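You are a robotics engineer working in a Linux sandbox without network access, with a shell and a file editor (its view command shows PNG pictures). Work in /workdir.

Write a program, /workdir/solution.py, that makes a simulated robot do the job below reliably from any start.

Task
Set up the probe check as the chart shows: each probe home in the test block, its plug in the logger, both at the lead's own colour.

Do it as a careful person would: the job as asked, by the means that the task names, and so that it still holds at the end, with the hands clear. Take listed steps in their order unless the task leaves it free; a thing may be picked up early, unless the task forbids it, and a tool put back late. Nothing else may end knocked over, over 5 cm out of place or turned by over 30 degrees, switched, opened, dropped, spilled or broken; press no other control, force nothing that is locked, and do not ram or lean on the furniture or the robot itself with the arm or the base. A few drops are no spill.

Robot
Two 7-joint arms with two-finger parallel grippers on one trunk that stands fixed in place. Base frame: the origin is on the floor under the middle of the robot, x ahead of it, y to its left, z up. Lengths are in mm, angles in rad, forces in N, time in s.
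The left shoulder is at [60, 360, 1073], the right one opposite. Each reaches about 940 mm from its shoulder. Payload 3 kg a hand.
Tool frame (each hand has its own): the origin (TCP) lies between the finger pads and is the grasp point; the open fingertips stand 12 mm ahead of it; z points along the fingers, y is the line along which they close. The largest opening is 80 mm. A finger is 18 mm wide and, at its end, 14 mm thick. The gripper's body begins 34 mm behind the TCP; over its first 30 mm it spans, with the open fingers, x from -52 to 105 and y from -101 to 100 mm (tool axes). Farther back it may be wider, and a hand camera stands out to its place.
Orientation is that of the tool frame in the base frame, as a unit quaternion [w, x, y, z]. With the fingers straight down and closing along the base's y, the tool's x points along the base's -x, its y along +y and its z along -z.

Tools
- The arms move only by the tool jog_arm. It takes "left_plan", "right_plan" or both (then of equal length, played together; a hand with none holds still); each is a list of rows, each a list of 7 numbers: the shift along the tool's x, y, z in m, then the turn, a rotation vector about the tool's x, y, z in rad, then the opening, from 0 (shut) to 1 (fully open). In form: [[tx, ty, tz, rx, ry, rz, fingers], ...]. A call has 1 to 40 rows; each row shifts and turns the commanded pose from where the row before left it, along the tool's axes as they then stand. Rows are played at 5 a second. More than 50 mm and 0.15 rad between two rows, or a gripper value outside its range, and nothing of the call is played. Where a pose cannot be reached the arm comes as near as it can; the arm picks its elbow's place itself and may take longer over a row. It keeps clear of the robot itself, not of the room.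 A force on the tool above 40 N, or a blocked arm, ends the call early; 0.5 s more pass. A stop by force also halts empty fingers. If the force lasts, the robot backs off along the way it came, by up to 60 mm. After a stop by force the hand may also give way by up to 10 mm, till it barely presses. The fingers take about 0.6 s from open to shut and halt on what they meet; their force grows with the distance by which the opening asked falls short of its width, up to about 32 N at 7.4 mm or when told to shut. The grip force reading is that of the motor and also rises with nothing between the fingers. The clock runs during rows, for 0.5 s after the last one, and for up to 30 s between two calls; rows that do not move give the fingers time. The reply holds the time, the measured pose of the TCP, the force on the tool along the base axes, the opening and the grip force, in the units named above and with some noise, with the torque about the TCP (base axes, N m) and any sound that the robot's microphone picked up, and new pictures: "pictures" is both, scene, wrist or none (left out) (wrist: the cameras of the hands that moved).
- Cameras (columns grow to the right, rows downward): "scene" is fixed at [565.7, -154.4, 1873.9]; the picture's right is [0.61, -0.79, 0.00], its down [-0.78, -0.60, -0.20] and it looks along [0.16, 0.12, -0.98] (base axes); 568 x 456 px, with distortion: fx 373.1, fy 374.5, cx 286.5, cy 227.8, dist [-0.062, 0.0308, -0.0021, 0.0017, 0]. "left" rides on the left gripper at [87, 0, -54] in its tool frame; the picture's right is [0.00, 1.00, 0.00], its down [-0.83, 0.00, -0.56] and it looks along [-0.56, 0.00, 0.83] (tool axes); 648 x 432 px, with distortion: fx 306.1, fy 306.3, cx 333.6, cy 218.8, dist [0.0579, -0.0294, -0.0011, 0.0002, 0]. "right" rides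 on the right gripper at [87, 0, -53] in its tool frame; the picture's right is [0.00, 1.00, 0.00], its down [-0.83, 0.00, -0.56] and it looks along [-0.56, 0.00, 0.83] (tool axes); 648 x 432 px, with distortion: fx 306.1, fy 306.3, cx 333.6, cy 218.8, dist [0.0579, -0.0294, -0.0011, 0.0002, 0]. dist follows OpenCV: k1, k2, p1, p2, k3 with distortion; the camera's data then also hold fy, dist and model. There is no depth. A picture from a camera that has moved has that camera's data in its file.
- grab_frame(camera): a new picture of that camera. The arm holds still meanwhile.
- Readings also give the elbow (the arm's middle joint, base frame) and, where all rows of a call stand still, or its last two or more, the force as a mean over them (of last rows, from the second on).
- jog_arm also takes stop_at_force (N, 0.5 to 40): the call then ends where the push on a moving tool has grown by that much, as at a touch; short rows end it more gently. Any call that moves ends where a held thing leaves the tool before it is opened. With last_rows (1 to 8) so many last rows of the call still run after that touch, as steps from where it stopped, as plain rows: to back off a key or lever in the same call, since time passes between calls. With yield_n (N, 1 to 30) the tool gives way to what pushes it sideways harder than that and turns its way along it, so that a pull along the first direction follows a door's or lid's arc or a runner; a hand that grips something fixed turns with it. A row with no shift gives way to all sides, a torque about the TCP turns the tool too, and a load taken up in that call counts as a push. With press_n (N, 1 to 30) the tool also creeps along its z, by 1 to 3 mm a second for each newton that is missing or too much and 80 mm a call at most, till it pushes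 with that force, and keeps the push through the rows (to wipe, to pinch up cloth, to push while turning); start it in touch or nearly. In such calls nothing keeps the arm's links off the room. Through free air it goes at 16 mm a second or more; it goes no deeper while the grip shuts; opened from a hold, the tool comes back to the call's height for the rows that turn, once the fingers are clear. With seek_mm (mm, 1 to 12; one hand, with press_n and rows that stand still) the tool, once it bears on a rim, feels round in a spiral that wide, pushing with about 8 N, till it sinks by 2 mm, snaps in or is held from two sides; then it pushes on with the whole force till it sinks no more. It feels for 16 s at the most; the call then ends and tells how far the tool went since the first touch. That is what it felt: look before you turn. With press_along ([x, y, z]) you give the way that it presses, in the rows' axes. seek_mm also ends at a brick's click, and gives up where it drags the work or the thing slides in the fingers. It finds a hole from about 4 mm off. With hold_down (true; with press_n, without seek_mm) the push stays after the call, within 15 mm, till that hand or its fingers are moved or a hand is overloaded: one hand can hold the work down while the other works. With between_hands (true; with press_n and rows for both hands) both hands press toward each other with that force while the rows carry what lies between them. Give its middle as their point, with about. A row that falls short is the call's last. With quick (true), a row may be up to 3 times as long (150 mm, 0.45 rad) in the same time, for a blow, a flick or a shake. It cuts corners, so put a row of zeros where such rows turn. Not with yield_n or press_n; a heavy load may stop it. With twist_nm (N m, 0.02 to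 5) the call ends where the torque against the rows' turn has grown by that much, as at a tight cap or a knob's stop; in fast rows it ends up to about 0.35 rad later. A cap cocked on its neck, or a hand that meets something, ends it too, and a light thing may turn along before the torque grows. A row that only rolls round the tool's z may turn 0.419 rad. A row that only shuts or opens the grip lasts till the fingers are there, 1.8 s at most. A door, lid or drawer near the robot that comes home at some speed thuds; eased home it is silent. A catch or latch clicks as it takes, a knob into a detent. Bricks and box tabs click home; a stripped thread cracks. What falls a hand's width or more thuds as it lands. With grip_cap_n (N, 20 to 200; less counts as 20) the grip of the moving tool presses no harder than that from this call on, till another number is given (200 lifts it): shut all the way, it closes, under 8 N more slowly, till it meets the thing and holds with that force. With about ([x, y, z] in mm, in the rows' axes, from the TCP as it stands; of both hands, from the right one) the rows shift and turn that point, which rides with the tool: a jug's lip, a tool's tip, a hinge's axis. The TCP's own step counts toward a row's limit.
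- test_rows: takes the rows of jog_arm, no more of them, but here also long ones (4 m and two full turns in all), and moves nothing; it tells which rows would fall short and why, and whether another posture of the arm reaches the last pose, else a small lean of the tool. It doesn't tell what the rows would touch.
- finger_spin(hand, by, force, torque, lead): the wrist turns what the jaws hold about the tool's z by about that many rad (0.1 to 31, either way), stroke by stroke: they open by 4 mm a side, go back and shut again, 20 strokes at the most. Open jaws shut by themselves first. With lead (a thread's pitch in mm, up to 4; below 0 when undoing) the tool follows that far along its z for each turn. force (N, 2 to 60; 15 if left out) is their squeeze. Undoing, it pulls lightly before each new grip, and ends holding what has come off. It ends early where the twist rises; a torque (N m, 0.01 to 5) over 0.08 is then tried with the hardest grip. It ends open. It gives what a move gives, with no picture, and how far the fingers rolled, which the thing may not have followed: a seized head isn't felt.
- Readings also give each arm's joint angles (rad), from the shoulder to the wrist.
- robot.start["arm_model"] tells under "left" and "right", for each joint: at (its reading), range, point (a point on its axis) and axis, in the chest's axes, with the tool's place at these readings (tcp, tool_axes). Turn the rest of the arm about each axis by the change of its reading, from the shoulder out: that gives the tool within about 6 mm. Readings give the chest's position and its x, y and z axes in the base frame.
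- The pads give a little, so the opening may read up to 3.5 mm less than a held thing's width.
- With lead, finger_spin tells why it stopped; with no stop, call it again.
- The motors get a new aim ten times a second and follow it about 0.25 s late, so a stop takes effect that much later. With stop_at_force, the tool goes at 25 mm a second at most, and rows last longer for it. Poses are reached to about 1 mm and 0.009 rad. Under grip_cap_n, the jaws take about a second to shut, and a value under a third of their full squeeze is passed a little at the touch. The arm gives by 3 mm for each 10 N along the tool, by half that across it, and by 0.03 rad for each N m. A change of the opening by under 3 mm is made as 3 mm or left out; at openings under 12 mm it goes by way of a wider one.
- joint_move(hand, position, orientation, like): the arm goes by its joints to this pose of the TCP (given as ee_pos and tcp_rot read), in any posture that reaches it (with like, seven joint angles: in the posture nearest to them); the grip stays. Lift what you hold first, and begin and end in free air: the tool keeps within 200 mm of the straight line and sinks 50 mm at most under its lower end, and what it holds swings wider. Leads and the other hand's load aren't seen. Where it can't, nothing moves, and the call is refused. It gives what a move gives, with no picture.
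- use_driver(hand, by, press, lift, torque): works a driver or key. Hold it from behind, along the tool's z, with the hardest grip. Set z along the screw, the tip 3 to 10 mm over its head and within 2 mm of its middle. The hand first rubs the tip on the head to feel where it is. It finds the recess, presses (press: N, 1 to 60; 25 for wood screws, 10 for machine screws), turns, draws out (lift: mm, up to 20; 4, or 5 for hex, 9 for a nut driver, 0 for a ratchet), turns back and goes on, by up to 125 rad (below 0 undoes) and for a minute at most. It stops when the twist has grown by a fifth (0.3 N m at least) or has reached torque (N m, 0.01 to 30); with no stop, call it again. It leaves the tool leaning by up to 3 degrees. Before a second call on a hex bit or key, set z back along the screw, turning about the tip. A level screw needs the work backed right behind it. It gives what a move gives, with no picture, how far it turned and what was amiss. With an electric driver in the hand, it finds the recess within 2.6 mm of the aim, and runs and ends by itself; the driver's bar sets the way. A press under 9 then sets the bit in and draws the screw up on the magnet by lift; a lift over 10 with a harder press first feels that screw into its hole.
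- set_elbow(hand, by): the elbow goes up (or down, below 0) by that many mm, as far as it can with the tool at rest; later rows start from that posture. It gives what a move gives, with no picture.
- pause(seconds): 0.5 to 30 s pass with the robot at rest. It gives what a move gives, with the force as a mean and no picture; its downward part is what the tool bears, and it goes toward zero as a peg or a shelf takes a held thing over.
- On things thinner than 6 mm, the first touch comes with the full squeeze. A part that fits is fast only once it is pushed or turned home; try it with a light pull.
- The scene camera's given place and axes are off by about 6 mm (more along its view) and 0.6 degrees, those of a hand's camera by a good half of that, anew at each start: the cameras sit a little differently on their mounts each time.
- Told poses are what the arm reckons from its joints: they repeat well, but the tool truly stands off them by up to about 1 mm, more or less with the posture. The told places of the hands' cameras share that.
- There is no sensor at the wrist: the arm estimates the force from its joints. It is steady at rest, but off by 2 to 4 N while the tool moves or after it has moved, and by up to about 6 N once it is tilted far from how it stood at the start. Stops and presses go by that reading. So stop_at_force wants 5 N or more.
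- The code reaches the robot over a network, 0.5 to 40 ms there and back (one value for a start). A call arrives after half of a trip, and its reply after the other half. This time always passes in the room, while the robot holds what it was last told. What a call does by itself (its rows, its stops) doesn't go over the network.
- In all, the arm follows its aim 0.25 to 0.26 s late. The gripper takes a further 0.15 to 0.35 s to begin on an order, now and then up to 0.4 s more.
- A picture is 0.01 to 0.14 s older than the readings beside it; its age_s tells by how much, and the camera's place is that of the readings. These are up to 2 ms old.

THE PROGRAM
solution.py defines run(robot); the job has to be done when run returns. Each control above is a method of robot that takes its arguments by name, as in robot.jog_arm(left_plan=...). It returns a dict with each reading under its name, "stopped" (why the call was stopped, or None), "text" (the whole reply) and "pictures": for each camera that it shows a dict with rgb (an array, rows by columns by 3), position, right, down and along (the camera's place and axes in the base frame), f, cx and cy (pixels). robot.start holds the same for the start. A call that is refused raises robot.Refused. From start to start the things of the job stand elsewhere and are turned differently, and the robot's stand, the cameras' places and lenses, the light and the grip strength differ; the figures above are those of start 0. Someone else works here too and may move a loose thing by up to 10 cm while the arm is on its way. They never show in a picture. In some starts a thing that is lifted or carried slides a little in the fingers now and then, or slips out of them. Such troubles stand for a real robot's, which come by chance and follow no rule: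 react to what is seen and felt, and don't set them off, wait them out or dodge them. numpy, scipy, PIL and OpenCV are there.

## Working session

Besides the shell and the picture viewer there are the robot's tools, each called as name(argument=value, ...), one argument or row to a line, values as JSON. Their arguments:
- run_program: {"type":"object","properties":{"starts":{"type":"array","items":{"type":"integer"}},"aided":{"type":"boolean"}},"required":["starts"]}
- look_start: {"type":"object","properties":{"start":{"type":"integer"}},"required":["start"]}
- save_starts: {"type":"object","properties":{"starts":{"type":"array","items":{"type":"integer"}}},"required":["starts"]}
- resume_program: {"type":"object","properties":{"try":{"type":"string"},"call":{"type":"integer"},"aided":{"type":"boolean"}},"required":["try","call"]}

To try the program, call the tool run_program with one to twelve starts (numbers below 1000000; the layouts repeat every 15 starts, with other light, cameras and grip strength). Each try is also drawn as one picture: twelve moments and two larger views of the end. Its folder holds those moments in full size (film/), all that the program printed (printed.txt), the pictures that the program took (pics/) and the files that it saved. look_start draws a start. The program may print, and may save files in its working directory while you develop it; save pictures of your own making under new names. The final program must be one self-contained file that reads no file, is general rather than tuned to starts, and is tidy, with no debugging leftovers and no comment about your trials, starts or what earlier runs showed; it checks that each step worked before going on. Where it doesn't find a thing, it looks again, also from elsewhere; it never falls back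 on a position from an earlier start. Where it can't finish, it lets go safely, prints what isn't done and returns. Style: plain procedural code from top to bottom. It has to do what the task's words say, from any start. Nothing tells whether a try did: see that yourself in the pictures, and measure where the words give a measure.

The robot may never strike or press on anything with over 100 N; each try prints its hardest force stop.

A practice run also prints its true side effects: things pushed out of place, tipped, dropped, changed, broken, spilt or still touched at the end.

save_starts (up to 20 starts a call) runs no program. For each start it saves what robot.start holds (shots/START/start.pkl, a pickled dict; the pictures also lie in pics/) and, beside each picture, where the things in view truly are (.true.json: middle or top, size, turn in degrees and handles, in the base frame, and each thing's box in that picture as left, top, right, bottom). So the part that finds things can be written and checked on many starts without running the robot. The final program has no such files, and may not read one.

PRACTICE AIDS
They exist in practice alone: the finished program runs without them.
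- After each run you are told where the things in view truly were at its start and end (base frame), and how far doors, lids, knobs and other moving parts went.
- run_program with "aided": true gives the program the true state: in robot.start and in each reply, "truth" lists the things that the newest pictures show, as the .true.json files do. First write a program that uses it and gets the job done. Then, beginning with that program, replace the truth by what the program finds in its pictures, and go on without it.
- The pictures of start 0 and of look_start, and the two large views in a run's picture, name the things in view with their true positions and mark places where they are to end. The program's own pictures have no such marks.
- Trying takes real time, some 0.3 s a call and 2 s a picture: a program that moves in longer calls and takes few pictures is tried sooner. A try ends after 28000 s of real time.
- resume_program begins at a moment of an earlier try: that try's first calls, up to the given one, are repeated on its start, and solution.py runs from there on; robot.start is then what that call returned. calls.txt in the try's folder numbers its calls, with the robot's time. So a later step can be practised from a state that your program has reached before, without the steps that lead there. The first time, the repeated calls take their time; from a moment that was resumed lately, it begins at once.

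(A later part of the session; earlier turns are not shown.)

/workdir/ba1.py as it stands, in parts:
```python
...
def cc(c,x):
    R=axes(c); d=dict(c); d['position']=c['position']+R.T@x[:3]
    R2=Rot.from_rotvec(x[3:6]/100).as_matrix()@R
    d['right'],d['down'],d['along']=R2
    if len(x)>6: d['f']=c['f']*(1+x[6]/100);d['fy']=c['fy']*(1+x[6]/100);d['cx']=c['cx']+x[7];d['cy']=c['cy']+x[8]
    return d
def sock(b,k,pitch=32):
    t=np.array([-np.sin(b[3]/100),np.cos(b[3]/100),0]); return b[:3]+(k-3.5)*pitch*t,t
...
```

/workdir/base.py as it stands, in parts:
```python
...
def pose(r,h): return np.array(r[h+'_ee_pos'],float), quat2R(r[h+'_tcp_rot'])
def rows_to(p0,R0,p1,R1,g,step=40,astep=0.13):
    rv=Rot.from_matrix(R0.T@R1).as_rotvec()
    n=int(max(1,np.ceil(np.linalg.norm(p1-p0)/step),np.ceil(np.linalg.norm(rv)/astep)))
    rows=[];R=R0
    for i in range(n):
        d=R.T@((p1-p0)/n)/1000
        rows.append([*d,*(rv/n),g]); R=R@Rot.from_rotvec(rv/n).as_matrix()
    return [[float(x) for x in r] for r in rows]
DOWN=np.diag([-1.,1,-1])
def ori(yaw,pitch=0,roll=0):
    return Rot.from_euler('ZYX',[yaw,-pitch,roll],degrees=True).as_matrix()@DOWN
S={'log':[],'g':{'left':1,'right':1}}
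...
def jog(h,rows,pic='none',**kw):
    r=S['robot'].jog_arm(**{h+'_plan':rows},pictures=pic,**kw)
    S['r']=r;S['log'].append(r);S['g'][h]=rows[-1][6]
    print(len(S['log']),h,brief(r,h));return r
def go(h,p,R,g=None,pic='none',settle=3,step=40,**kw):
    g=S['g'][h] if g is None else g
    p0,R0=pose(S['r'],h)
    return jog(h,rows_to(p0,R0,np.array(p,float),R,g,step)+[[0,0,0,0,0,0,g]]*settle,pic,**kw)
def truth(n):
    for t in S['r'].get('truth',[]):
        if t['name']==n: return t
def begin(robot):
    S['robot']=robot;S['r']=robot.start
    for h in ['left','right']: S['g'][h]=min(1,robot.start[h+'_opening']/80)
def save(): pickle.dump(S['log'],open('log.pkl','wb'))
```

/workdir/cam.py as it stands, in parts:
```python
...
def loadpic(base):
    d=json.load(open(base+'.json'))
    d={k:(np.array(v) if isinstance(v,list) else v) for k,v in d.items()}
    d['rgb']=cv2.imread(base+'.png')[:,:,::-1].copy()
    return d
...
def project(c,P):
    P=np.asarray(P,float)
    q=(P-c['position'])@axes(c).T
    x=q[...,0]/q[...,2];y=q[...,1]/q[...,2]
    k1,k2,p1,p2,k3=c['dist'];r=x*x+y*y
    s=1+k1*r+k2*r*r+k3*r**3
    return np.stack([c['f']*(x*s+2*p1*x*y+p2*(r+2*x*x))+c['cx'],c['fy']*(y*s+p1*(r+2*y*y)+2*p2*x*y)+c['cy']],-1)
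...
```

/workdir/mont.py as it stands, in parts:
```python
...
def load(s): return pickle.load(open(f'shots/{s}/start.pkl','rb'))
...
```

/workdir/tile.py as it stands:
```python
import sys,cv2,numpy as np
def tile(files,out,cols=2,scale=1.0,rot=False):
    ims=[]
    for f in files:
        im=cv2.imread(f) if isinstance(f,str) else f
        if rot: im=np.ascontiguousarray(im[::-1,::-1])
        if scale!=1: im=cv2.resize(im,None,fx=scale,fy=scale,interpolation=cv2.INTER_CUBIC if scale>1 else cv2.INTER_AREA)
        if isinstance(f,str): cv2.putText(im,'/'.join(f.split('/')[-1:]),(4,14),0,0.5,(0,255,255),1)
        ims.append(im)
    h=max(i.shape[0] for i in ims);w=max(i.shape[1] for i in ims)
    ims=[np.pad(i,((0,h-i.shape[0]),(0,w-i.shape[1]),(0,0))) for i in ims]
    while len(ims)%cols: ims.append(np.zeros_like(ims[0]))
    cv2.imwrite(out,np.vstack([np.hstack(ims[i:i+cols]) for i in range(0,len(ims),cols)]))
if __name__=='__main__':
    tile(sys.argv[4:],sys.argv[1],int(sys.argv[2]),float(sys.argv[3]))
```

View /workdir/pics/a.png

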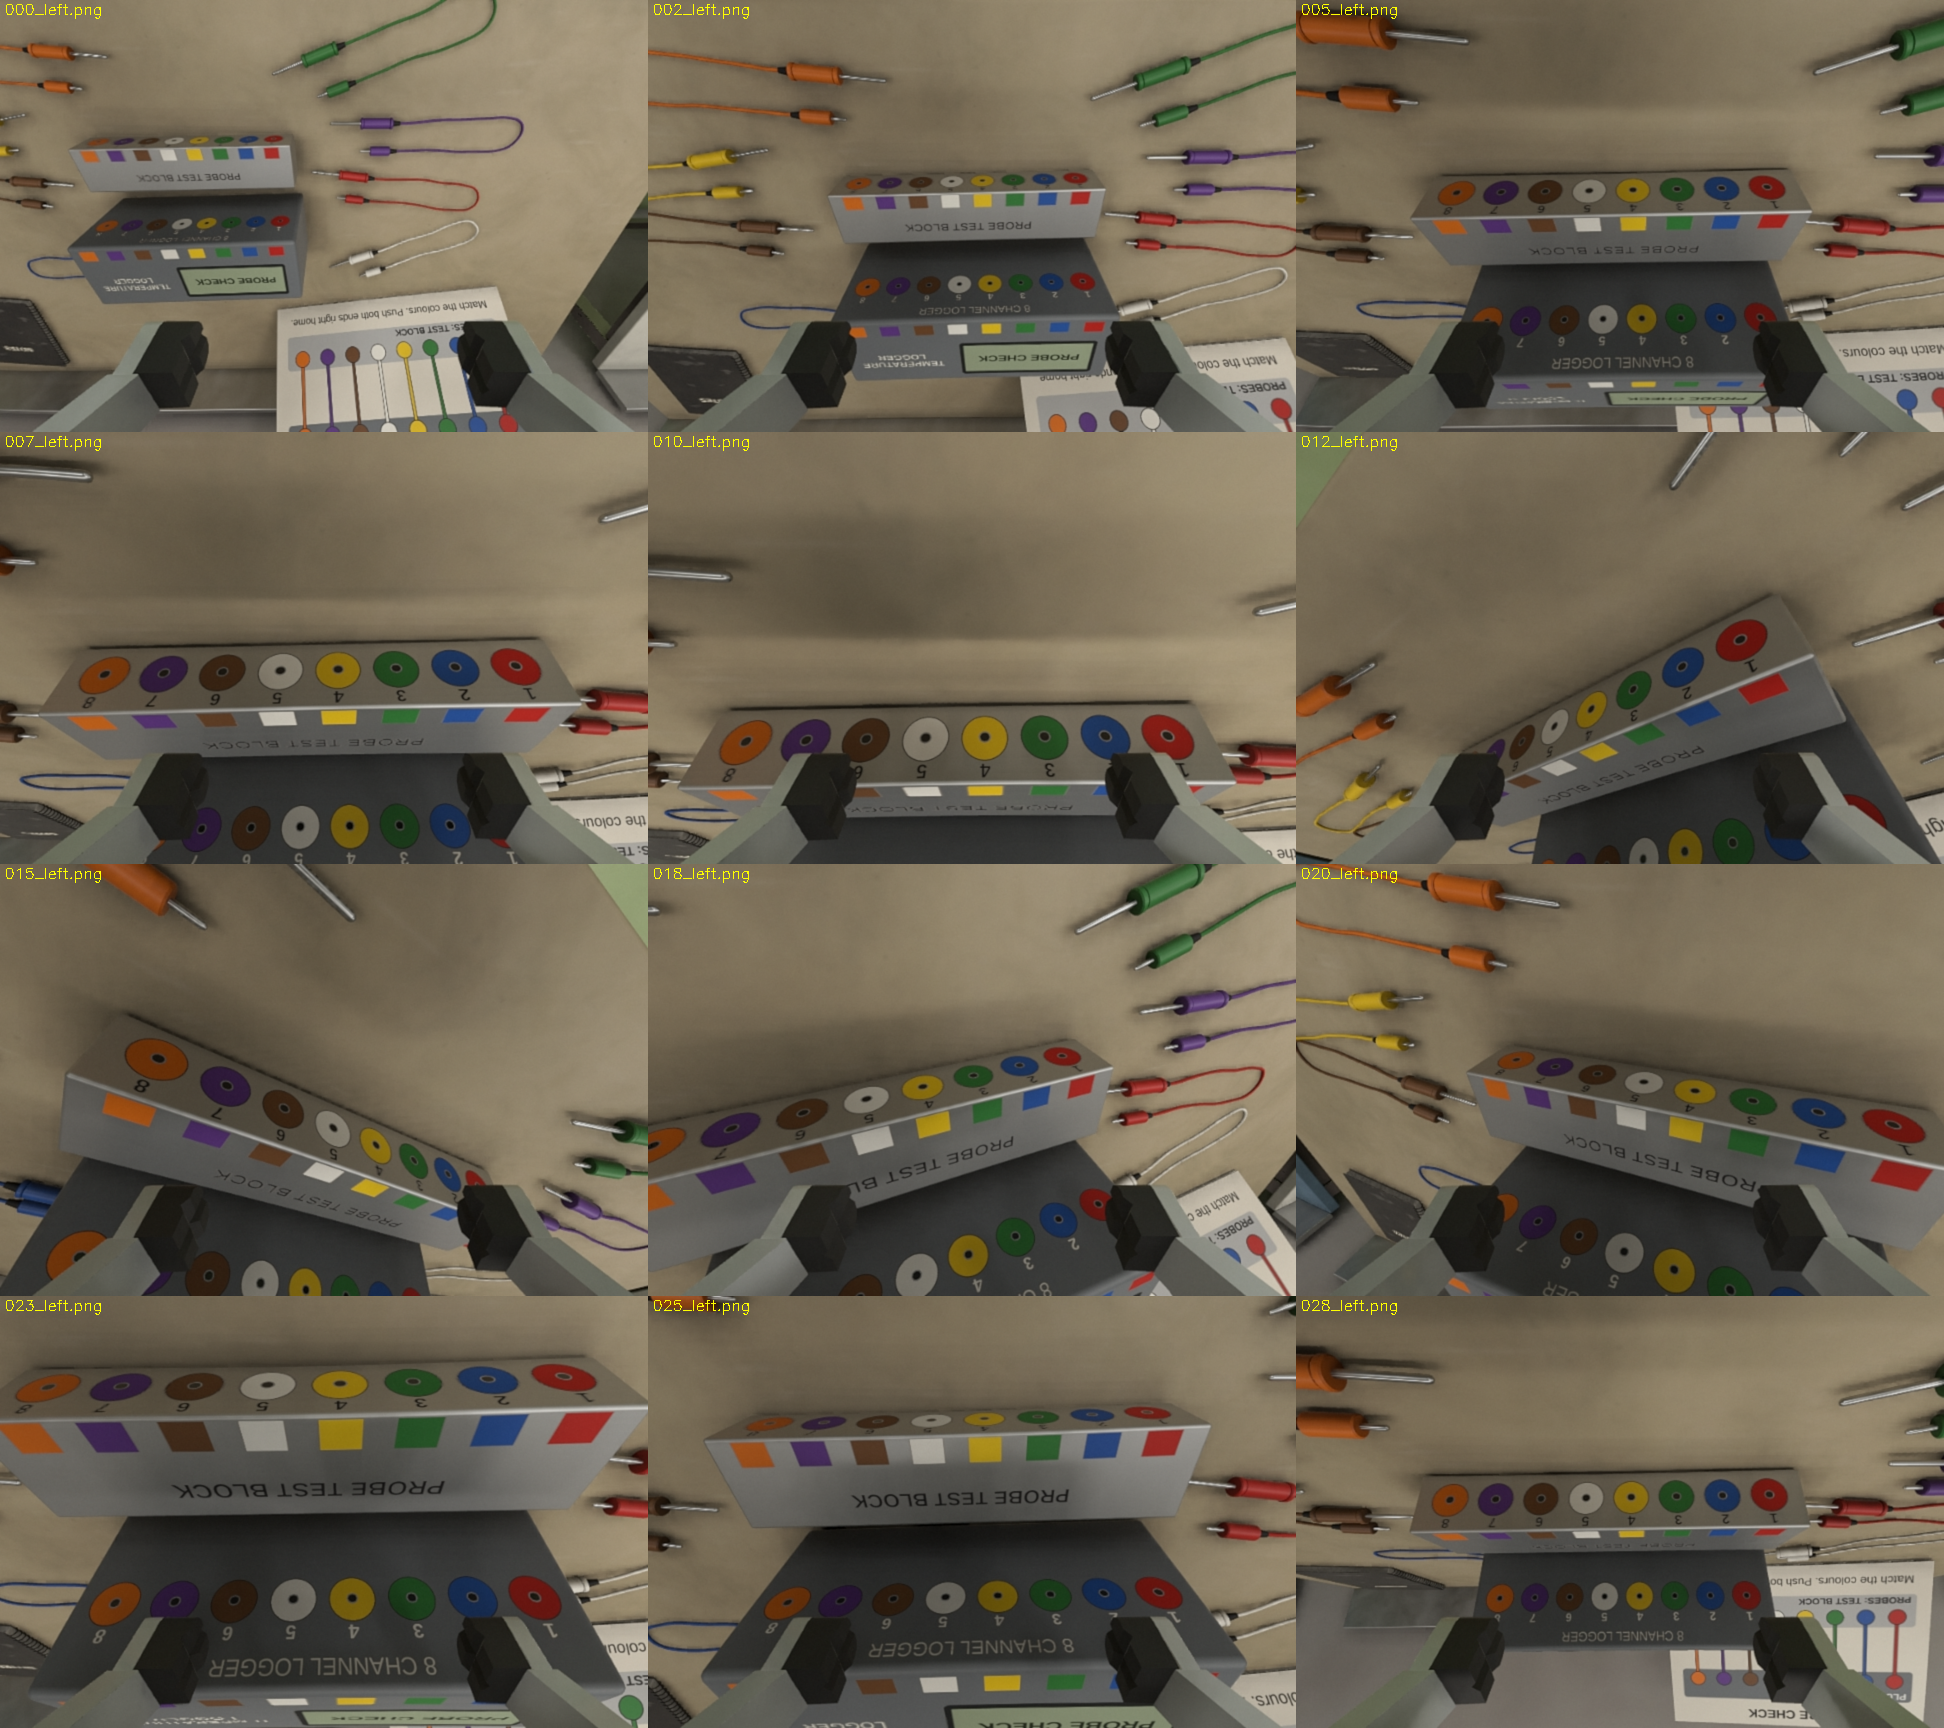

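```bash
cd /workdir; cat base.py > solution.py; cat >> solution.py <<'E'
def run(robot):
    begin(robot)
    # side look at the left hand
    go('left',[600,60,1000],ori(0),g=0.2)
    go('right',[600,-160,1060],ori(90,50),pic='wrist')
    go('right',[600,-160,1000],ori(90,56),pic='wrist')
    go('left',[600,60,1000],ori(90),g=0.2)
    robot.grab_frame(camera='right')
    go('left',[600,60,1000],ori(90),g=1)
    robot.grab_frame(camera='right')
    go('right',[500,-300,1060],ori(0,0))
    hd=np.radians(-97); u=np.array([np.cos(hd),np.sin(hd),0])
    c=np.array([718,191,747.])-15*u
    go('left',c+[0,0,120],ori(-97,0),g=0.45)
    go('left',c+[0,0,40],ori(-97,0),pic='wrist')
    go('left',c+[0,0,8],ori(-97,0),pic='wrist',step=10)
    jog('left',[[0,0,0,0,0,0,0]]*3,pic='wrist')
    go('left',c+[0,0,60],ori(-97,0),pic='both',step=15)
    print(truth('red probe'),truth('red plug'))
    go('left',[620,170,810],ori(-60,0),pic='both',step=20)
    go('left',[590,97,810],ori(1.7,0),pic='both',step=20)
    print(truth('red probe'),truth('red plug'))
    go('left',[590,96.7,770.6],ori(1.7,0),pic='both',step=20)
    print(truth('red probe'),truth('red plug'))
    go('right',[620,-120,850],ori(90,35),pic='wrist')
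    save()
E
```

```text
(no output)
```

run_program(
  starts=[0],
  aided=true,
)

```text
start 0: the program ran to its end; ended at 35 s after 17 calls; force stops 0; side effects: none; picture: runs/004_start0/film.png
truly, at the start (base frame, mm): red lead middle [753.0, 320.0, 743.0]; red probe middle [718.0, 191.0, 747.0], turned -7.0 degrees; red plug middle [759.0, 206.0, 746.0], turned -7.0 degrees; blue lead middle [903.0, -278.0, 743.0]; blue probe middle [884.0, -146.0, 747.0], turned -179.0 degrees; blue plug middle [922.0, -167.0, 746.0], turned 0.0 degrees; green lead middle [545.0, 278.0, 743.0]; green probe middle [570.0, 146.0, 747.0], turned -160.0 degrees; green plug middle [602.0, 180.0, 746.0], turned 20.0 degrees; yellow lead middle [681.0, -386.0, 743.0]; yellow probe middle [644.0, -258.0, 747.0], turned -170.0 degrees; yellow plug middle [685.0, -273.0, 746.0], turned -176.0 degrees; white lead middle [847.0, 341.0, 743.0]; white probe middle [880.0, 212.0, 747.0], turned -157.0 degrees; white plug middle [911.0, 247.0, 746.0], turned 23.0 degrees; brown lead middle [739.0, -379.0, 743.0]
truly, at the end (base frame, mm): red lead middle [753.0, 320.0, 743.0]; red probe middle [718.0, 191.0, 747.0], turned -7.0 degrees; red plug middle [759.0, 206.0, 746.0], turned -7.0 degrees; blue lead middle [903.0, -278.0, 743.0]; blue probe middle [884.0, -146.0, 747.0], turned -179.0 degrees; blue plug middle [922.0, -167.0, 746.0], turned 0.0 degrees; green lead middle [545.0, 278.0, 743.0]; green probe middle [570.0, 146.0, 747.0], turned -160.0 degrees; green plug middle [602.0, 180.0, 746.0], turned 20.0 degrees; yellow lead middle [681.0, -386.0, 743.0]; white lead middle [847.0, 341.0, 743.0]; white probe middle [880.0, 212.0, 747.0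], turned -157.0 degrees; white plug middle [911.0, 247.0, 746.0], turned 23.0 degrees; brown lead middle [739.0, -379.0, 743.0]; brown probe middle [733.0, -244.0, 747.0], turned -5.0 degrees; brown plug middle [769.0, -271.0, 746.0], turned 170.0 degrees
ft t=21.1 p=[631.4, 98.2, 965.8] q=[-0.001, 0.922, -0.387, 0.0] F=[0.4, 0.1, -0.6] T=[-0.13, 0.02, 0.1] o=36.1 gf=0.1 stop=None | left hand out of reach, approached as far as the arm can: row 1 (row 1: joint 7 at its end (1 is at the shoulder); short by 13.0 mm and 0.122 rad)
9 left t=21.9 p=[631.4, 98.2, 965.8] q=[-0.001, 0.922, -0.387, 0.0] F=[0.4, 0.2, -0.6] T=[-0.12, 0.02, 0.1] o=36.1 gf=0.2 stop=None | left hand out of reach, approached as far as the arm can: row 1 (row 1: joint 7 at its end (1 is at the shoulder); short by 10.0 mm and 0.087 rad)
10 left t=23.5 p=[631.4, 98.2, 965.8] q=[-0.001, 0.922, -0.387, 0.0] F=[0.4, 0.2, -0.6] T=[-0.12, 0.01, 0.1] o=0.0 gf=24.4 stop=None | 
11 left t=24.2 p=[631.2, 99.1, 965.0] q=[0.0, 0.922, -0.387, 0.001] F=[0.5, -0.1, -0.5] T=[-0.05, 0.11, 0.05] o=0.0 gf=24.5 stop=None | left hand out of reach, approached as far as the arm can: row 1 (row 1: joint 2, 7 at its end (1 is at the shoulder); short by 11.0 mm and 0.122 rad)
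{'name': 'red probe', 'centre': [718.0, 191.0, 747.0], 'size': [15.0, 15.0, 92.0], 'yaw': -7.0, 'tilt': 90, 'foot_top_z': [739.0, 756.0]} {'name': 'red plug', 'centre': [759.0, 206.0, 746.0], 'size': [13.0, 13.0, 51.0], 'yaw': -7.0, 'tilt': 90, 'foot_top_z': [740.0, 753.0]}
12 left t=25.0 p=[630.4, 100.3, 964.7] q=[0.0, 0.924, -0.383, 0.001] F=[-0.2, -0.2, -1.2] T=[-0.06, -0.03, 0.06] o=0.0 gf=24.7 stop=None | left hand out of reach, approached as far as the arm can: row 1 (row 1: joint 7 at its end (1 is at the shoulder); short by 7.0 mm and 0.122 rad)
13 left t=29.8 p=[590.1, 97.5, 810.3] q=[-0.001, -0.014, 1.0, 0.0] F=[-1.1, 0.2, 1.0] T=[-0.04, -0.17, 0.04] o=0.0 gf=24.4 stop=None | 
{'name': 'red probe', 'centre': [718.0, 191.0, 747.0], 'size': [15.0, 15.0, 92.0], 'yaw': -7.0, 'tilt': 90, 'foot_top_z': [739.0, 756.0]} {'name': 'red plug', 'centre': [759.0, 206.0, 746.0], 'size': [13.0, 13.0, 51.0], 'yaw': -7.0, 'tilt': 90, 'foot_top_z': [740.0, 753.0]}
14 left t=31.4 p=[589.7, 96.7, 770.4] q=[0.0, -0.014, 1.0, 0.0] F=[-0.6, 1.4, -0.2] T=[-0.25, 0.02, 0.1] o=0.0 gf=24.5 stop=None | 
{'name': 'red probe', 'centre': [718.0, 191.0, 747.0], 'size': [15.0, 15.0, 92.0], 'yaw': -7.0, 'tilt': 90, 'foot_top_z': [739.0, 756.0]} {'name': 'red plug', 'centre': [759.0, 206.0, 746.0], 'size': [13.0, 13.0, 51.0], 'yaw': -7.0, 'tilt': 90, 'foot_top_z': [740.0, 753.0]}
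15 right t=35.1 p=[619.0, -118.9, 850.1] q=[0.212, -0.674, 0.674, 0.214] F=[-0.2, 1.7, 0.7] T=[-0.17, -0.13, 0.02] o=80.1 gf=0.1 stop=None |
```

```bash
cd /workdir; ls runs/004_start0/pics/*right.png; head -8 runs/004_start0/printed.txt; python3 tile.py pics/a.png 2 1.3 $(ls runs/004_start0/pics/*right.png | sed -n '2,5p;$p')
```

```text
runs/004_start0/pics/000_right.png
runs/004_start0/pics/002_right.png
runs/004_start0/pics/004_right.png
runs/004_start0/pics/007_right.png
runs/004_start0/pics/009_right.png
runs/004_start0/pics/021_right.png
1 left t=2.0 p=[600.0, 59.5, 1000.0] q=[-0.002, -0.002, 1.0, 0.0] F=[0.1, 0.8, 0.4] T=[-0.11, 0.04, 0.11] o=15.7 gf=0.1 stop=None | 
2 right t=5.9 p=[600.0, -160.2, 1060.3] q=[0.301, -0.639, 0.643, 0.296] F=[-3.0, 0.6, 1.5] T=[-0.21, -0.5, 0.03] o=80.1 gf=0.1 stop=None | 
3 right t=7.5 p=[599.6, -159.9, 999.8] q=[-0.331, 0.625, -0.623, -0.334] F=[-0.3, 1.9, 0.2] T=[-0.05, -0.11, 0.01] o=80.1 gf=0.1 stop=None | 
4 left t=11.3 p=[599.6, 59.8, 999.9] q=[-0.001, -0.707, 0.708, -0.002] F=[0.5, 0.2, 0.8] T=[-0.03, 0.14, 0.0] o=15.7 gf=0.1 stop=None | 
5 left t=12.7 p=[600.3, 60.4, 1000.5] q=[0.002, -0.706, 0.708, 0.001] F=[-0.3, 1.4, 0.5] T=[-0.15, 0.07, -0.01] o=79.8 gf=0.1 stop=None | 
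6 right t=16.7 p=[500.3, -301.2, 1060.3] q=[0.0, 0.0, 1.0, -0.003] F=[-1.0, 0.5, -0.2] T=[0.06, -0.14, -0.08] o=80.1 gf=0.1 stop=None | 
7 left t=19.6 p=[631.4, 98.2, 965.8] q=[-0.001, 0.922, -0.387, 0.0] F=[0.4, 0.2, -0.6] T=[-0.12, 0.02, 0.1] o=36.1 gf=0.1 stop=None | left hand out of reach, approached as far as the arm can: row 7 (row 7: joint 7 at its end (1 is at the shoulder); short by 8.0 mm and 0.105 rad)
8 left t=21.1 p=[631.4, 98.2, 965.8] q=[-0.001, 0.922, -0.387, 0.0] F=[0.4, 0.1, -0.6] T=[-0.13, 0.02, 0.1] o=36.1 gf=0.1 stop=None | left hand out of reach, approached as far as the arm can: row 1 (row 1: joint 7 at its end (1 is at the shoulder); short by 13.0 mm and 0.122 rad)
```

View /workdir/pics/a.png

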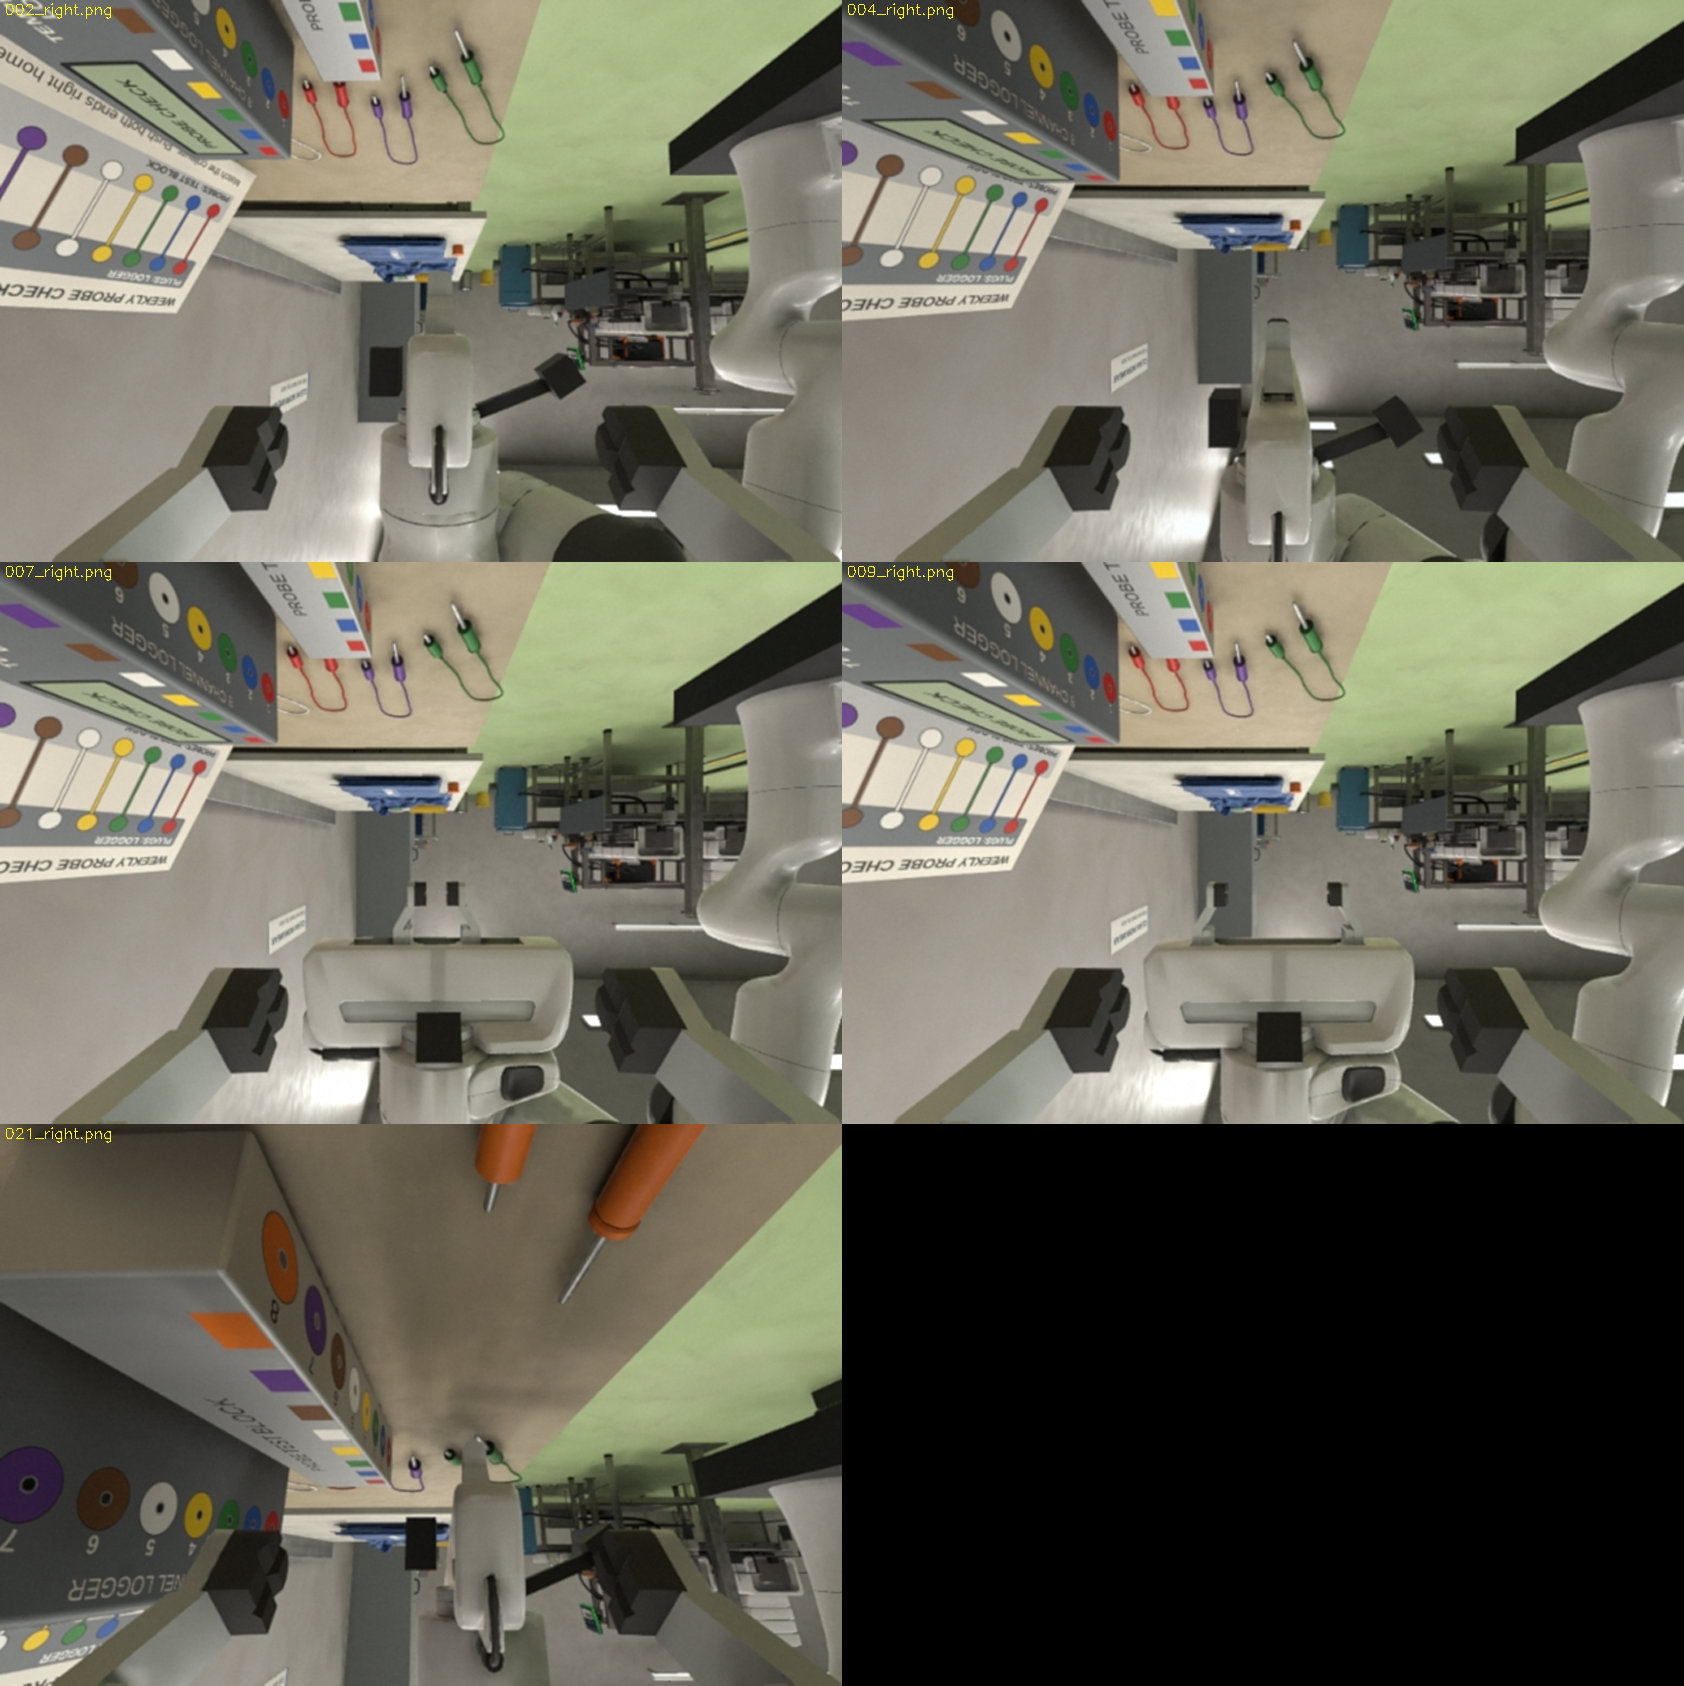

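```bash
cd /workdir; python3 - <<'E'
from ba1 import *
x=np.array([-1.22,0.67,0.36,-0.04,0.24,-0.01])
out=[]
for n,y in [(4,45),(7,60),(9,60)]:
    c=cc(loadpic(f'runs/004_start0/pics/{n:03d}_right'),x)
    k=3.5
    X,Z=np.meshgrid(np.arange(490,710,1/k),np.arange(1130,970,-1/k))
    uv=project(c,np.stack([X,X*0+y,Z],-1)).astype(np.float32)
    im=cv2.remap(c['rgb'],uv[...,0],uv[...,1],cv2.INTER_CUBIC)
    for g in range(0,220,10): im[::4,int(g*k)]=(255,255,0) if g!=110 else (255,0,0)
    for g in range(0,160,10): im[int(g*k),::4]=(255,255,0) if g!=130 else (255,0,0)
    out.append(im)
cv2.imwrite('pics/a.png',np.vstack(out[:2])[:,:,::-1])
# logger and block outline on their face planes
log=pickle.load(open('runs/003_start0/log.pkl','rb'))
pics=[r['pictures']['right'] for r in log if 'right' in r.get('pictures',{})]
c=cc(pics[-1],x);c2=cc(pics[0],x)
out=[]
for b in ([661.8,-12.25,762.06,3.09],[752.07,-4.27,819.95,3.67]):
    p,t=sock(np.array(b),3.5);k=3
    T,Z=np.meshgrid(np.arange(170,-170,-1/k),np.arange(890,730,-1/k))
    P=p*[1,1,0]+T[...,None]*t+Z[...,None]*[0,0,1]
    uv=project(c,P).astype(np.float32)
    im=cv2.remap(c['rgb'],uv[...,0],uv[...,1],cv2.INTER_CUBIC)
    for g in range(0,340,10): im[::6,int(g*k)]=(255,255,0) if g!=170 else (255,0,0)
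    for g in range(0,160,10): im[int(g*k),::6]=(255,255,0) if g not in(150,50) else (255,0,0)
    out.append(im)
cv2.imwrite('pics/b.png',np.vstack(out)[:,:,::-1])
E
```

```text
(no output)
```

View /workdir/pics/a.png

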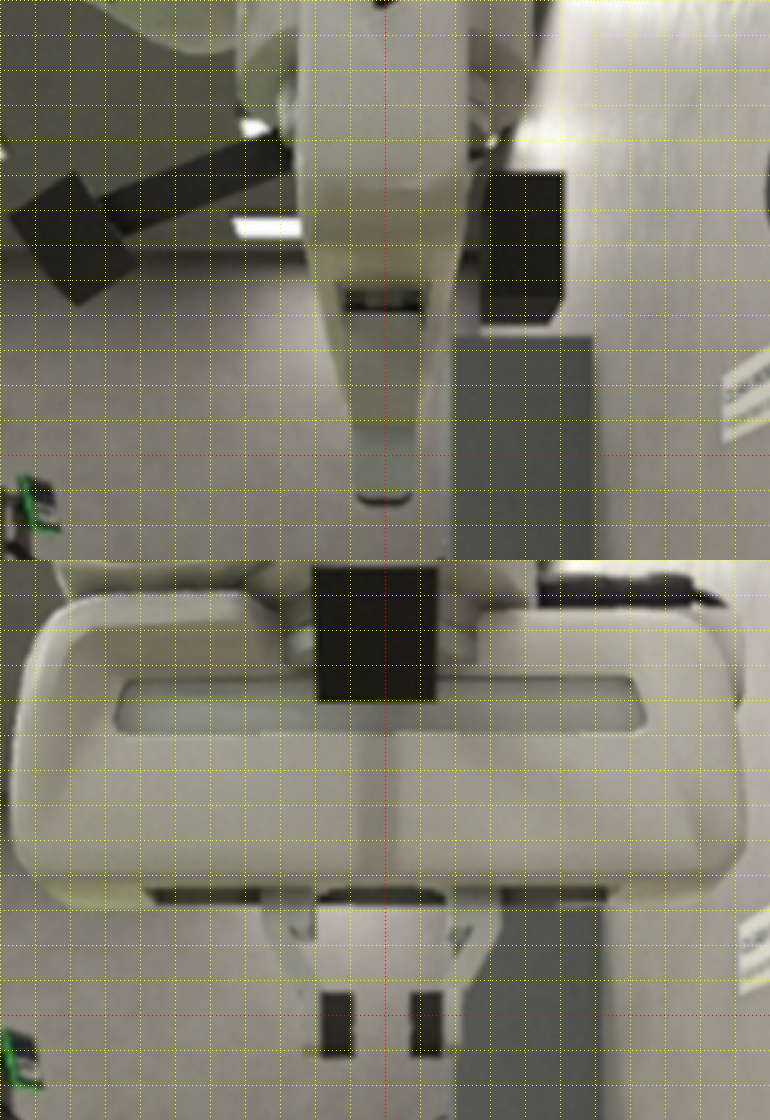

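View /workdir/pics/b.png

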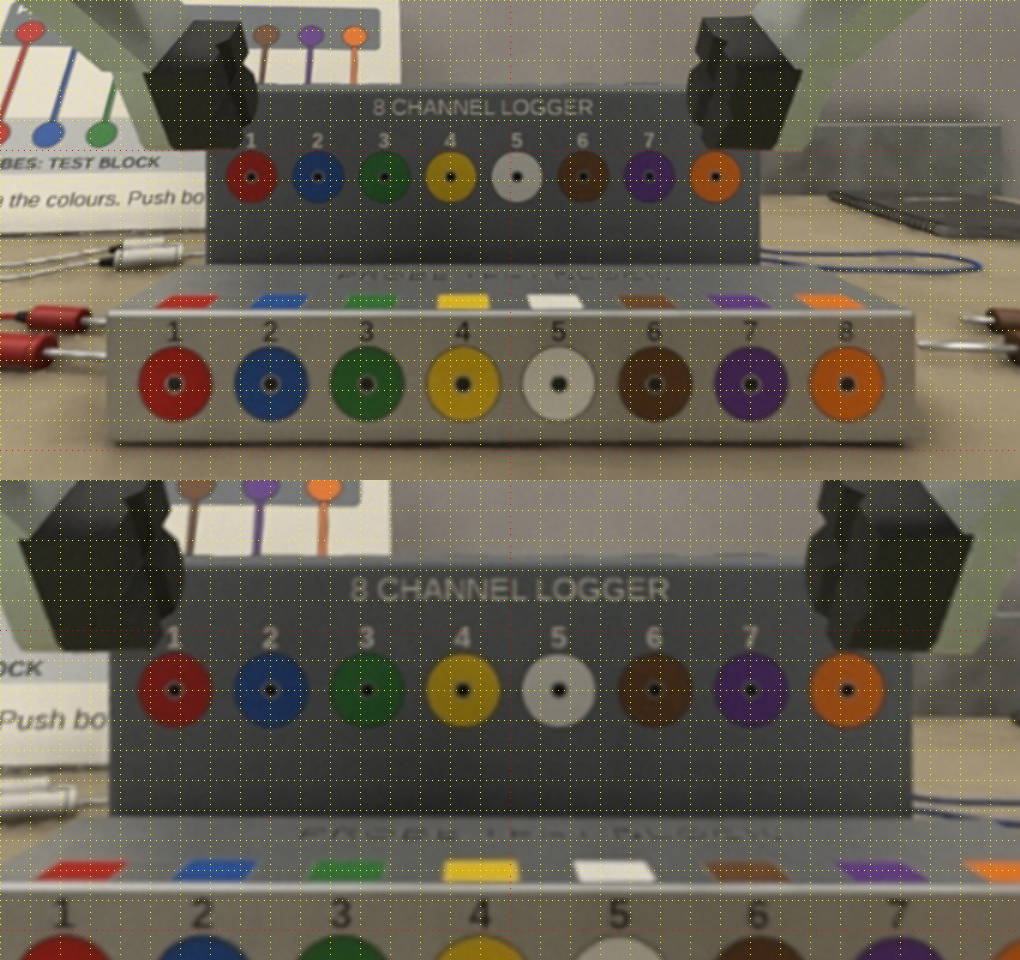

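```bash
cd /workdir; python3 - <<'E'
s=open('base.py').read()
s=s.replace('''def go(h,p,R,g=None,pic='none',settle=3,step=40,**kw):
    g=S['g'][h] if g is None else g
    p0,R0=pose(S['r'],h)
    return jog(h,rows_to(p0,R0,np.array(p,float),R,g,step)+[[0,0,0,0,0,0,g]]*settle,pic,**kw)
''','''def angles(h):
    a=Rot.from_matrix(pose(S['r'],h)[1]@DOWN).as_euler('ZYX',degrees=True)*[1,-1,1]
    a[0]+=360*np.round((S.setdefault('yaw'+h,0)-a[0])/360);return a
def go(h,p,a,g=None,pic='none',settle=3,step=40,**kw):
    g=S['g'][h] if g is None else g
    p0,R0=pose(S['r'],h);a0=angles(h);p=np.array(p,float);a=np.r_[a,0,0][:3]
    n=int(max(1,np.ceil(np.linalg.norm(p-p0)/step),np.ceil(np.linalg.norm(a-a0)/7.5)))
    rows=[];R=R0
    for i in range(1,n+1):
        R1=ori(*(a0+(a-a0)*i/n))
        rows.append([float(v) for v in [*(R.T@(p-p0)/n/1000),*Rot.from_matrix(R.T@R1).as_rotvec(),g]]);R=R1
    S['yaw'+h]=a[0]
    r=jog(h,rows+[[0,0,0,0,0,0,g]]*settle,pic,**kw)
    print('      err',pose(r,h)[0]-p,angles(h)-a)
    return r
''')
s=s.replace("for h in ['left','right']: S['g'][h]=min(1,robot.start[h+'_opening']/80)","for h in ['left','right']: S['g'][h]=min(1,robot.start[h+'_opening']/80) if robot.start[h+'_grip_force']<8 else 0")
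s+='''
def tr(*names):
    for n in names:
        t=truth(n)
        if t: print('   ',n,t['centre'],t.get('yaw'),t.get('tilt'),t.get('corners',''))
'''
open('base.py','w').write(s)
E
cat base.py > solution.py; cat >> solution.py <<'E'
def run(robot):
    begin(robot)
    hd=np.radians(-97); u=np.array([np.cos(hd),np.sin(hd),0])
    c=np.array([718,191,747.])-15*u
    go('left',c+[0,0,150],(-97,0),g=0.45)
    go('left',c+[0,0,40],(-97,0),pic='wrist')
    go('left',c+[0,0,40],(-97,0))
    go('left',c+[0,0,40],(-97,0))
    go('left',c+[0,0,7],(-97,0),pic='wrist',step=10)
    jog('left',[[0,0,0,0,0,0,0]]*3,pic='wrist')
    go('left',c+[0,0,60],(-97,0),pic='both',step=15)
    tr('red probe','red plug')
    go('left',[620,170,810],(-60,0),pic='both',step=20)
    go('left',[590,97,810],(1.7,0),pic='both',step=20)
    tr('red probe','red plug')
    go('left',[590,96.7,769.6],(1.7,0),pic='both',step=20)
    go('left',[590,96.7,769.6],(1.7,0))
    go('left',[590,96.7,769.6],(1.7,0))
    tr('red probe','red plug')
    go('right',[560,-120,1000],(90,35))
    go('right',[620,-110,830],(90,35),pic='wrist')
    save()
E
```

```text
(no output)
```

run_program(
  starts=[0],
  aided=true,
)

```text
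start 0: the program ran to its end; ended at 29 s after 14 calls; force stops 0; side effects: pc red probe is still touched; picture: runs/005_start0/film.png
truly, at the start (base frame, mm): red lead middle [753.0, 320.0, 743.0]; red probe middle [718.0, 191.0, 747.0], turned -7.0 degrees; red plug middle [759.0, 206.0, 746.0], turned -7.0 degrees; blue lead middle [903.0, -278.0, 743.0]; blue probe middle [884.0, -146.0, 747.0], turned -179.0 degrees; blue plug middle [922.0, -167.0, 746.0], turned 0.0 degrees; green lead middle [545.0, 278.0, 743.0]; green probe middle [570.0, 146.0, 747.0], turned -160.0 degrees; green plug middle [602.0, 180.0, 746.0], turned 20.0 degrees; yellow lead middle [681.0, -386.0, 743.0]; yellow probe middle [644.0, -258.0, 747.0], turned -170.0 degrees; yellow plug middle [685.0, -273.0, 746.0], turned -176.0 degrees; white lead middle [847.0, 341.0, 743.0]; white probe middle [880.0, 212.0, 747.0], turned -157.0 degrees; white plug middle [911.0, 247.0, 746.0], turned 23.0 degrees; brown lead middle [739.0, -379.0, 743.0]
truly, at the end (base frame, mm): red lead middle [606.0, 210.0, 751.0]; red probe middle [606.0, 98.0, 763.0], turned 91.0 degrees; red plug middle [758.0, 206.0, 747.0], turned 47.0 degrees; blue lead middle [903.0, -278.0, 743.0]; blue probe middle [884.0, -146.0, 747.0], turned -179.0 degrees; blue plug middle [922.0, -167.0, 746.0], turned 0.0 degrees; green lead middle [545.0, 278.0, 743.0]; green probe middle [570.0, 146.0, 747.0], turned -160.0 degrees; green plug middle [602.0, 180.0, 746.0], turned 20.0 degrees; yellow lead middle [681.0, -386.0, 743.0]; white lead middle [847.0, 341.0, 743.0]; white probe middle [880.0, 212.0, 747.0], turned -157.0 degrees; white plug middle [911.0, 247.0, 746.0], turned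 23.0 degrees; brown lead middle [739.0, -379.0, 743.0]; brown probe middle [733.0, -244.0, 747.0], turned -5.0 degrees; brown plug middle [769.0, -271.0, 746.0], turned 170.0 degrees
 stop=None | 
      err [ 0.67 -0.49  0.  ] [-0.13  0.01 -0.16]
3 left t=6.9 p=[719.8, 206.4, 787.0] q=[0.003, 0.748, 0.664, 0.002] F=[-0.4, 0.7, -0.9] T=[-0.06, -0.02, 0.07] o=35.8 gf=0.1 stop=None | 
      err [-0.03  0.51  0.  ] [0.19 0.06 0.41]
4 left t=8.2 p=[719.2, 205.7, 787.2] q=[-0.002, 0.748, 0.664, -0.002] F=[0.3, 1.4, -0.8] T=[-0.14, 0.07, -0.02] o=35.8 gf=0.0 stop=None | 
      err [-0.63 -0.19  0.2 ] [ 0.19  0.02 -0.32]
5 left t=10.2 p=[720.3, 206.1, 754.0] q=[0.002, 0.751, 0.661, 0.002] F=[0.4, 0.9, 0.2] T=[-0.1, -0.02, 0.08] o=35.8 gf=0.0 stop=None | 
      err [0.47 0.21 0.  ] [-0.29 -0.02  0.32]
6 left t=11.8 p=[720.3, 206.1, 753.9] q=[0.002, 0.751, 0.661, 0.002] F=[0.5, 1.0, 0.2] T=[-0.11, -0.01, 0.08] o=12.6 gf=32.1 stop=None | 
7 left t=13.7 p=[720.3, 206.0, 806.7] q=[-0.001, 0.748, 0.664, -0.001] F=[-0.2, -0.7, -0.4] T=[0.0, -0.02, 0.08] o=12.6 gf=31.6 stop=None | 
      err [ 0.47  0.11 -0.3 ] [ 0.19  0.01 -0.16]
    red probe [718.0, 191.0, 800.0] -8.0 90 
    red plug [763.0, 206.0, 747.0] -5.0 90 
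8 left t=16.1 p=[620.2, 170.6, 809.9] q=[0.0, 0.502, 0.865, 0.0] F=[0.6, 1.1, -0.5] T=[-0.07, 0.1, 0.0] o=12.6 gf=31.6 stop=None | 
      err [ 0.2  0.6 -0.1] [-0.26 -0.    0.  ]
9 left t=19.1 p=[590.1, 96.2, 810.0] q=[0.001, -0.017, 1.0, 0.0] F=[-0.8, 0.6, -1.4] T=[-0.17, -0.07, 0.07] o=12.6 gf=32.0 stop=None | 
      err [ 0.1 -0.8  0. ] [ 0.25  0.11 -0.  ]
    red probe [606.0, 97.0, 804.0] 91.0 90 
    red plug [759.0, 207.0, 747.0] 47.0 90 
10 left t=20.9 p=[589.4, 96.9, 769.6] q=[0.0, -0.012, 1.0, 0.0] F=[-0.2, -0.6, -0.1] T=[0.11, -0.09, 0.14] o=12.6 gf=32.3 stop=None | 
      err [-0.6  0.2  0. ] [-0.32 -0.    0.  ]
11 left t=22.2 p=[589.9, 96.1, 769.4] q=[0.0, -0.017, 1.0, 0.0] F=[0.2, -0.3, -0.7] T=[0.04, -0.02, 0.11] o=12.6 gf=31.8 stop=None | 
      err [-0.1 -0.6 -0.2] [ 0.25 -0.    0.  ]
12 left t=23.6 p=[590.4, 97.8, 769.6] q=[0.0, -0.017, 1.0, 0.0] F=[-0.5, -0.5, -0.5] T=[0.1, -0.12, 0.14] o=12.6 gf=32.3 stop=None | 
      err [0.4 1.1 0. ] [ 0.25 -0.    0.  ]
    red probe [606.0, 98.0, 763.0] 90.0 90 
    red plug [758.0, 206.0, 747.0] 47.0 90 
13 right t=27.3 p=[560.5, -120.1, 1000.4] q=[-0.215, 0.675, -0.674, -0.211] F=[-1.2, 1.2, 1.1] T=[-0.31, -0.28, -0.07] o=80.1 gf=0.0 stop=None | 
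      err [ 0.5 -0.1  0.4] [ 0.21  0.05 -0.41]
14 right t=29.5 p=[618.7, -110.0, 829.3] q=[0.212, -0.674, 0.675, 0.214] F=[-1.5, 1.2, 0.4] T=[-0.21, -0.19, -0.1] o=80.1 gf=0.0 stop=None | 
      err [-1.3  0.  -0.7] [-0.15  0.05  0.22]
```

```bash
cd /workdir; d=$(ls -d runs/* | tail -1); cat $d/printed.txt; python3 tile.py pics/a.png 3 1 $(ls $d/pics/*.png | tail -n +4)
```

```text
1 left t=3.8 p=[719.7, 206.0, 897.1] q=[-0.001, 0.75, 0.662, -0.001] F=[-0.8, 1.4, -1.4] T=[-0.12, -0.01, 0.11] o=35.8 gf=0.1 stop=None | 
      err [-0.13  0.11  0.1 ] [-0.13  0.01 -0.16]
2 left t=5.5 p=[720.5, 205.4, 787.0] q=[-0.001, 0.75, 0.662, -0.001] F=[-0.6, 0.5, -0.5] T=[-0.09, 0.03, 0.1] o=35.8 gf=0.2 stop=None | 
      err [ 0.67 -0.49  0.  ] [-0.13  0.01 -0.16]
3 left t=6.9 p=[719.8, 206.4, 787.0] q=[0.003, 0.748, 0.664, 0.002] F=[-0.4, 0.7, -0.9] T=[-0.06, -0.02, 0.07] o=35.8 gf=0.1 stop=None | 
      err [-0.03  0.51  0.  ] [0.19 0.06 0.41]
4 left t=8.2 p=[719.2, 205.7, 787.2] q=[-0.002, 0.748, 0.664, -0.002] F=[0.3, 1.4, -0.8] T=[-0.14, 0.07, -0.02] o=35.8 gf=0.0 stop=None | 
      err [-0.63 -0.19  0.2 ] [ 0.19  0.02 -0.32]
5 left t=10.2 p=[720.3, 206.1, 754.0] q=[0.002, 0.751, 0.661, 0.002] F=[0.4, 0.9, 0.2] T=[-0.1, -0.02, 0.08] o=35.8 gf=0.0 stop=None | 
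      err [0.47 0.21 0.  ] [-0.29 -0.02  0.32]
6 left t=11.8 p=[720.3, 206.1, 753.9] q=[0.002, 0.751, 0.661, 0.002] F=[0.5, 1.0, 0.2] T=[-0.11, -0.01, 0.08] o=12.6 gf=32.1 stop=None | 
7 left t=13.7 p=[720.3, 206.0, 806.7] q=[-0.001, 0.748, 0.664, -0.001] F=[-0.2, -0.7, -0.4] T=[0.0, -0.02, 0.08] o=12.6 gf=31.6 stop=None | 
      err [ 0.47  0.11 -0.3 ] [ 0.19  0.01 -0.16]
    red probe [718.0, 191.0, 800.0] -8.0 90 
    red plug [763.0, 206.0, 747.0] -5.0 90 
8 left t=16.1 p=[620.2, 170.6, 809.9] q=[0.0, 0.502, 0.865, 0.0] F=[0.6, 1.1, -0.5] T=[-0.07, 0.1, 0.0] o=12.6 gf=31.6 stop=None | 
      err [ 0.2  0.6 -0.1] [-0.26 -0.    0.  ]
9 left t=19.1 p=[590.1, 96.2, 810.0] q=[0.001, -0.017, 1.0, 0.0] F=[-0.8, 0.6, -1.4] T=[-0.17, -0.07, 0.07] o=12.6 gf=32.0 stop=None | 
      err [ 0.1 -0.8  0. ] [ 0.25  0.11 -0.  ]
    red probe [606.0, 97.0, 804.0] 91.0 90 
    red plug [759.0, 207.0, 747.0] 47.0 90 
10 left t=20.9 p=[589.4, 96.9, 769.6] q=[0.0, -0.012, 1.0, 0.0] F=[-0.2, -0.6, -0.1] T=[0.11, -0.09, 0.14] o=12.6 gf=32.3 stop=None | 
      err [-0.6  0.2  0. ] [-0.32 -0.    0.  ]
11 left t=22.2 p=[589.9, 96.1, 769.4] q=[0.0, -0.017, 1.0, 0.0] F=[0.2, -0.3, -0.7] T=[0.04, -0.02, 0.11] o=12.6 gf=31.8 stop=None | 
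      err [-0.1 -0.6 -0.2] [ 0.25 -0.    0.  ]
12 left t=23.6 p=[590.4, 97.8, 769.6] q=[0.0, -0.017, 1.0, 0.0] F=[-0.5, -0.5, -0.5] T=[0.1, -0.12, 0.14] o=12.6 gf=32.3 stop=None | 
      err [0.4 1.1 0. ] [ 0.25 -0.    0.  ]
    red probe [606.0, 98.0, 763.0] 90.0 90 
    red plug [758.0, 206.0, 747.0] 47.0 90 
13 right t=27.3 p=[560.5, -120.1, 1000.4] q=[-0.215, 0.675, -0.674, -0.211] F=[-1.2, 1.2, 1.1] T=[-0.31, -0.28, -0.07] o=80.1 gf=0.0 stop=None | 
      err [ 0.5 -0.1  0.4] [ 0.21  0.05 -0.41]
14 right t=29.5 p=[618.7, -110.0, 829.3] q=[0.212, -0.674, 0.675, 0.214] F=[-1.5, 1.2, 0.4] T=[-0.21, -0.19, -0.1] o=80.1 gf=0.0 stop=None | 
      err [-1.3  0.  -0.7] [-0.15  0.05  0.22]
```

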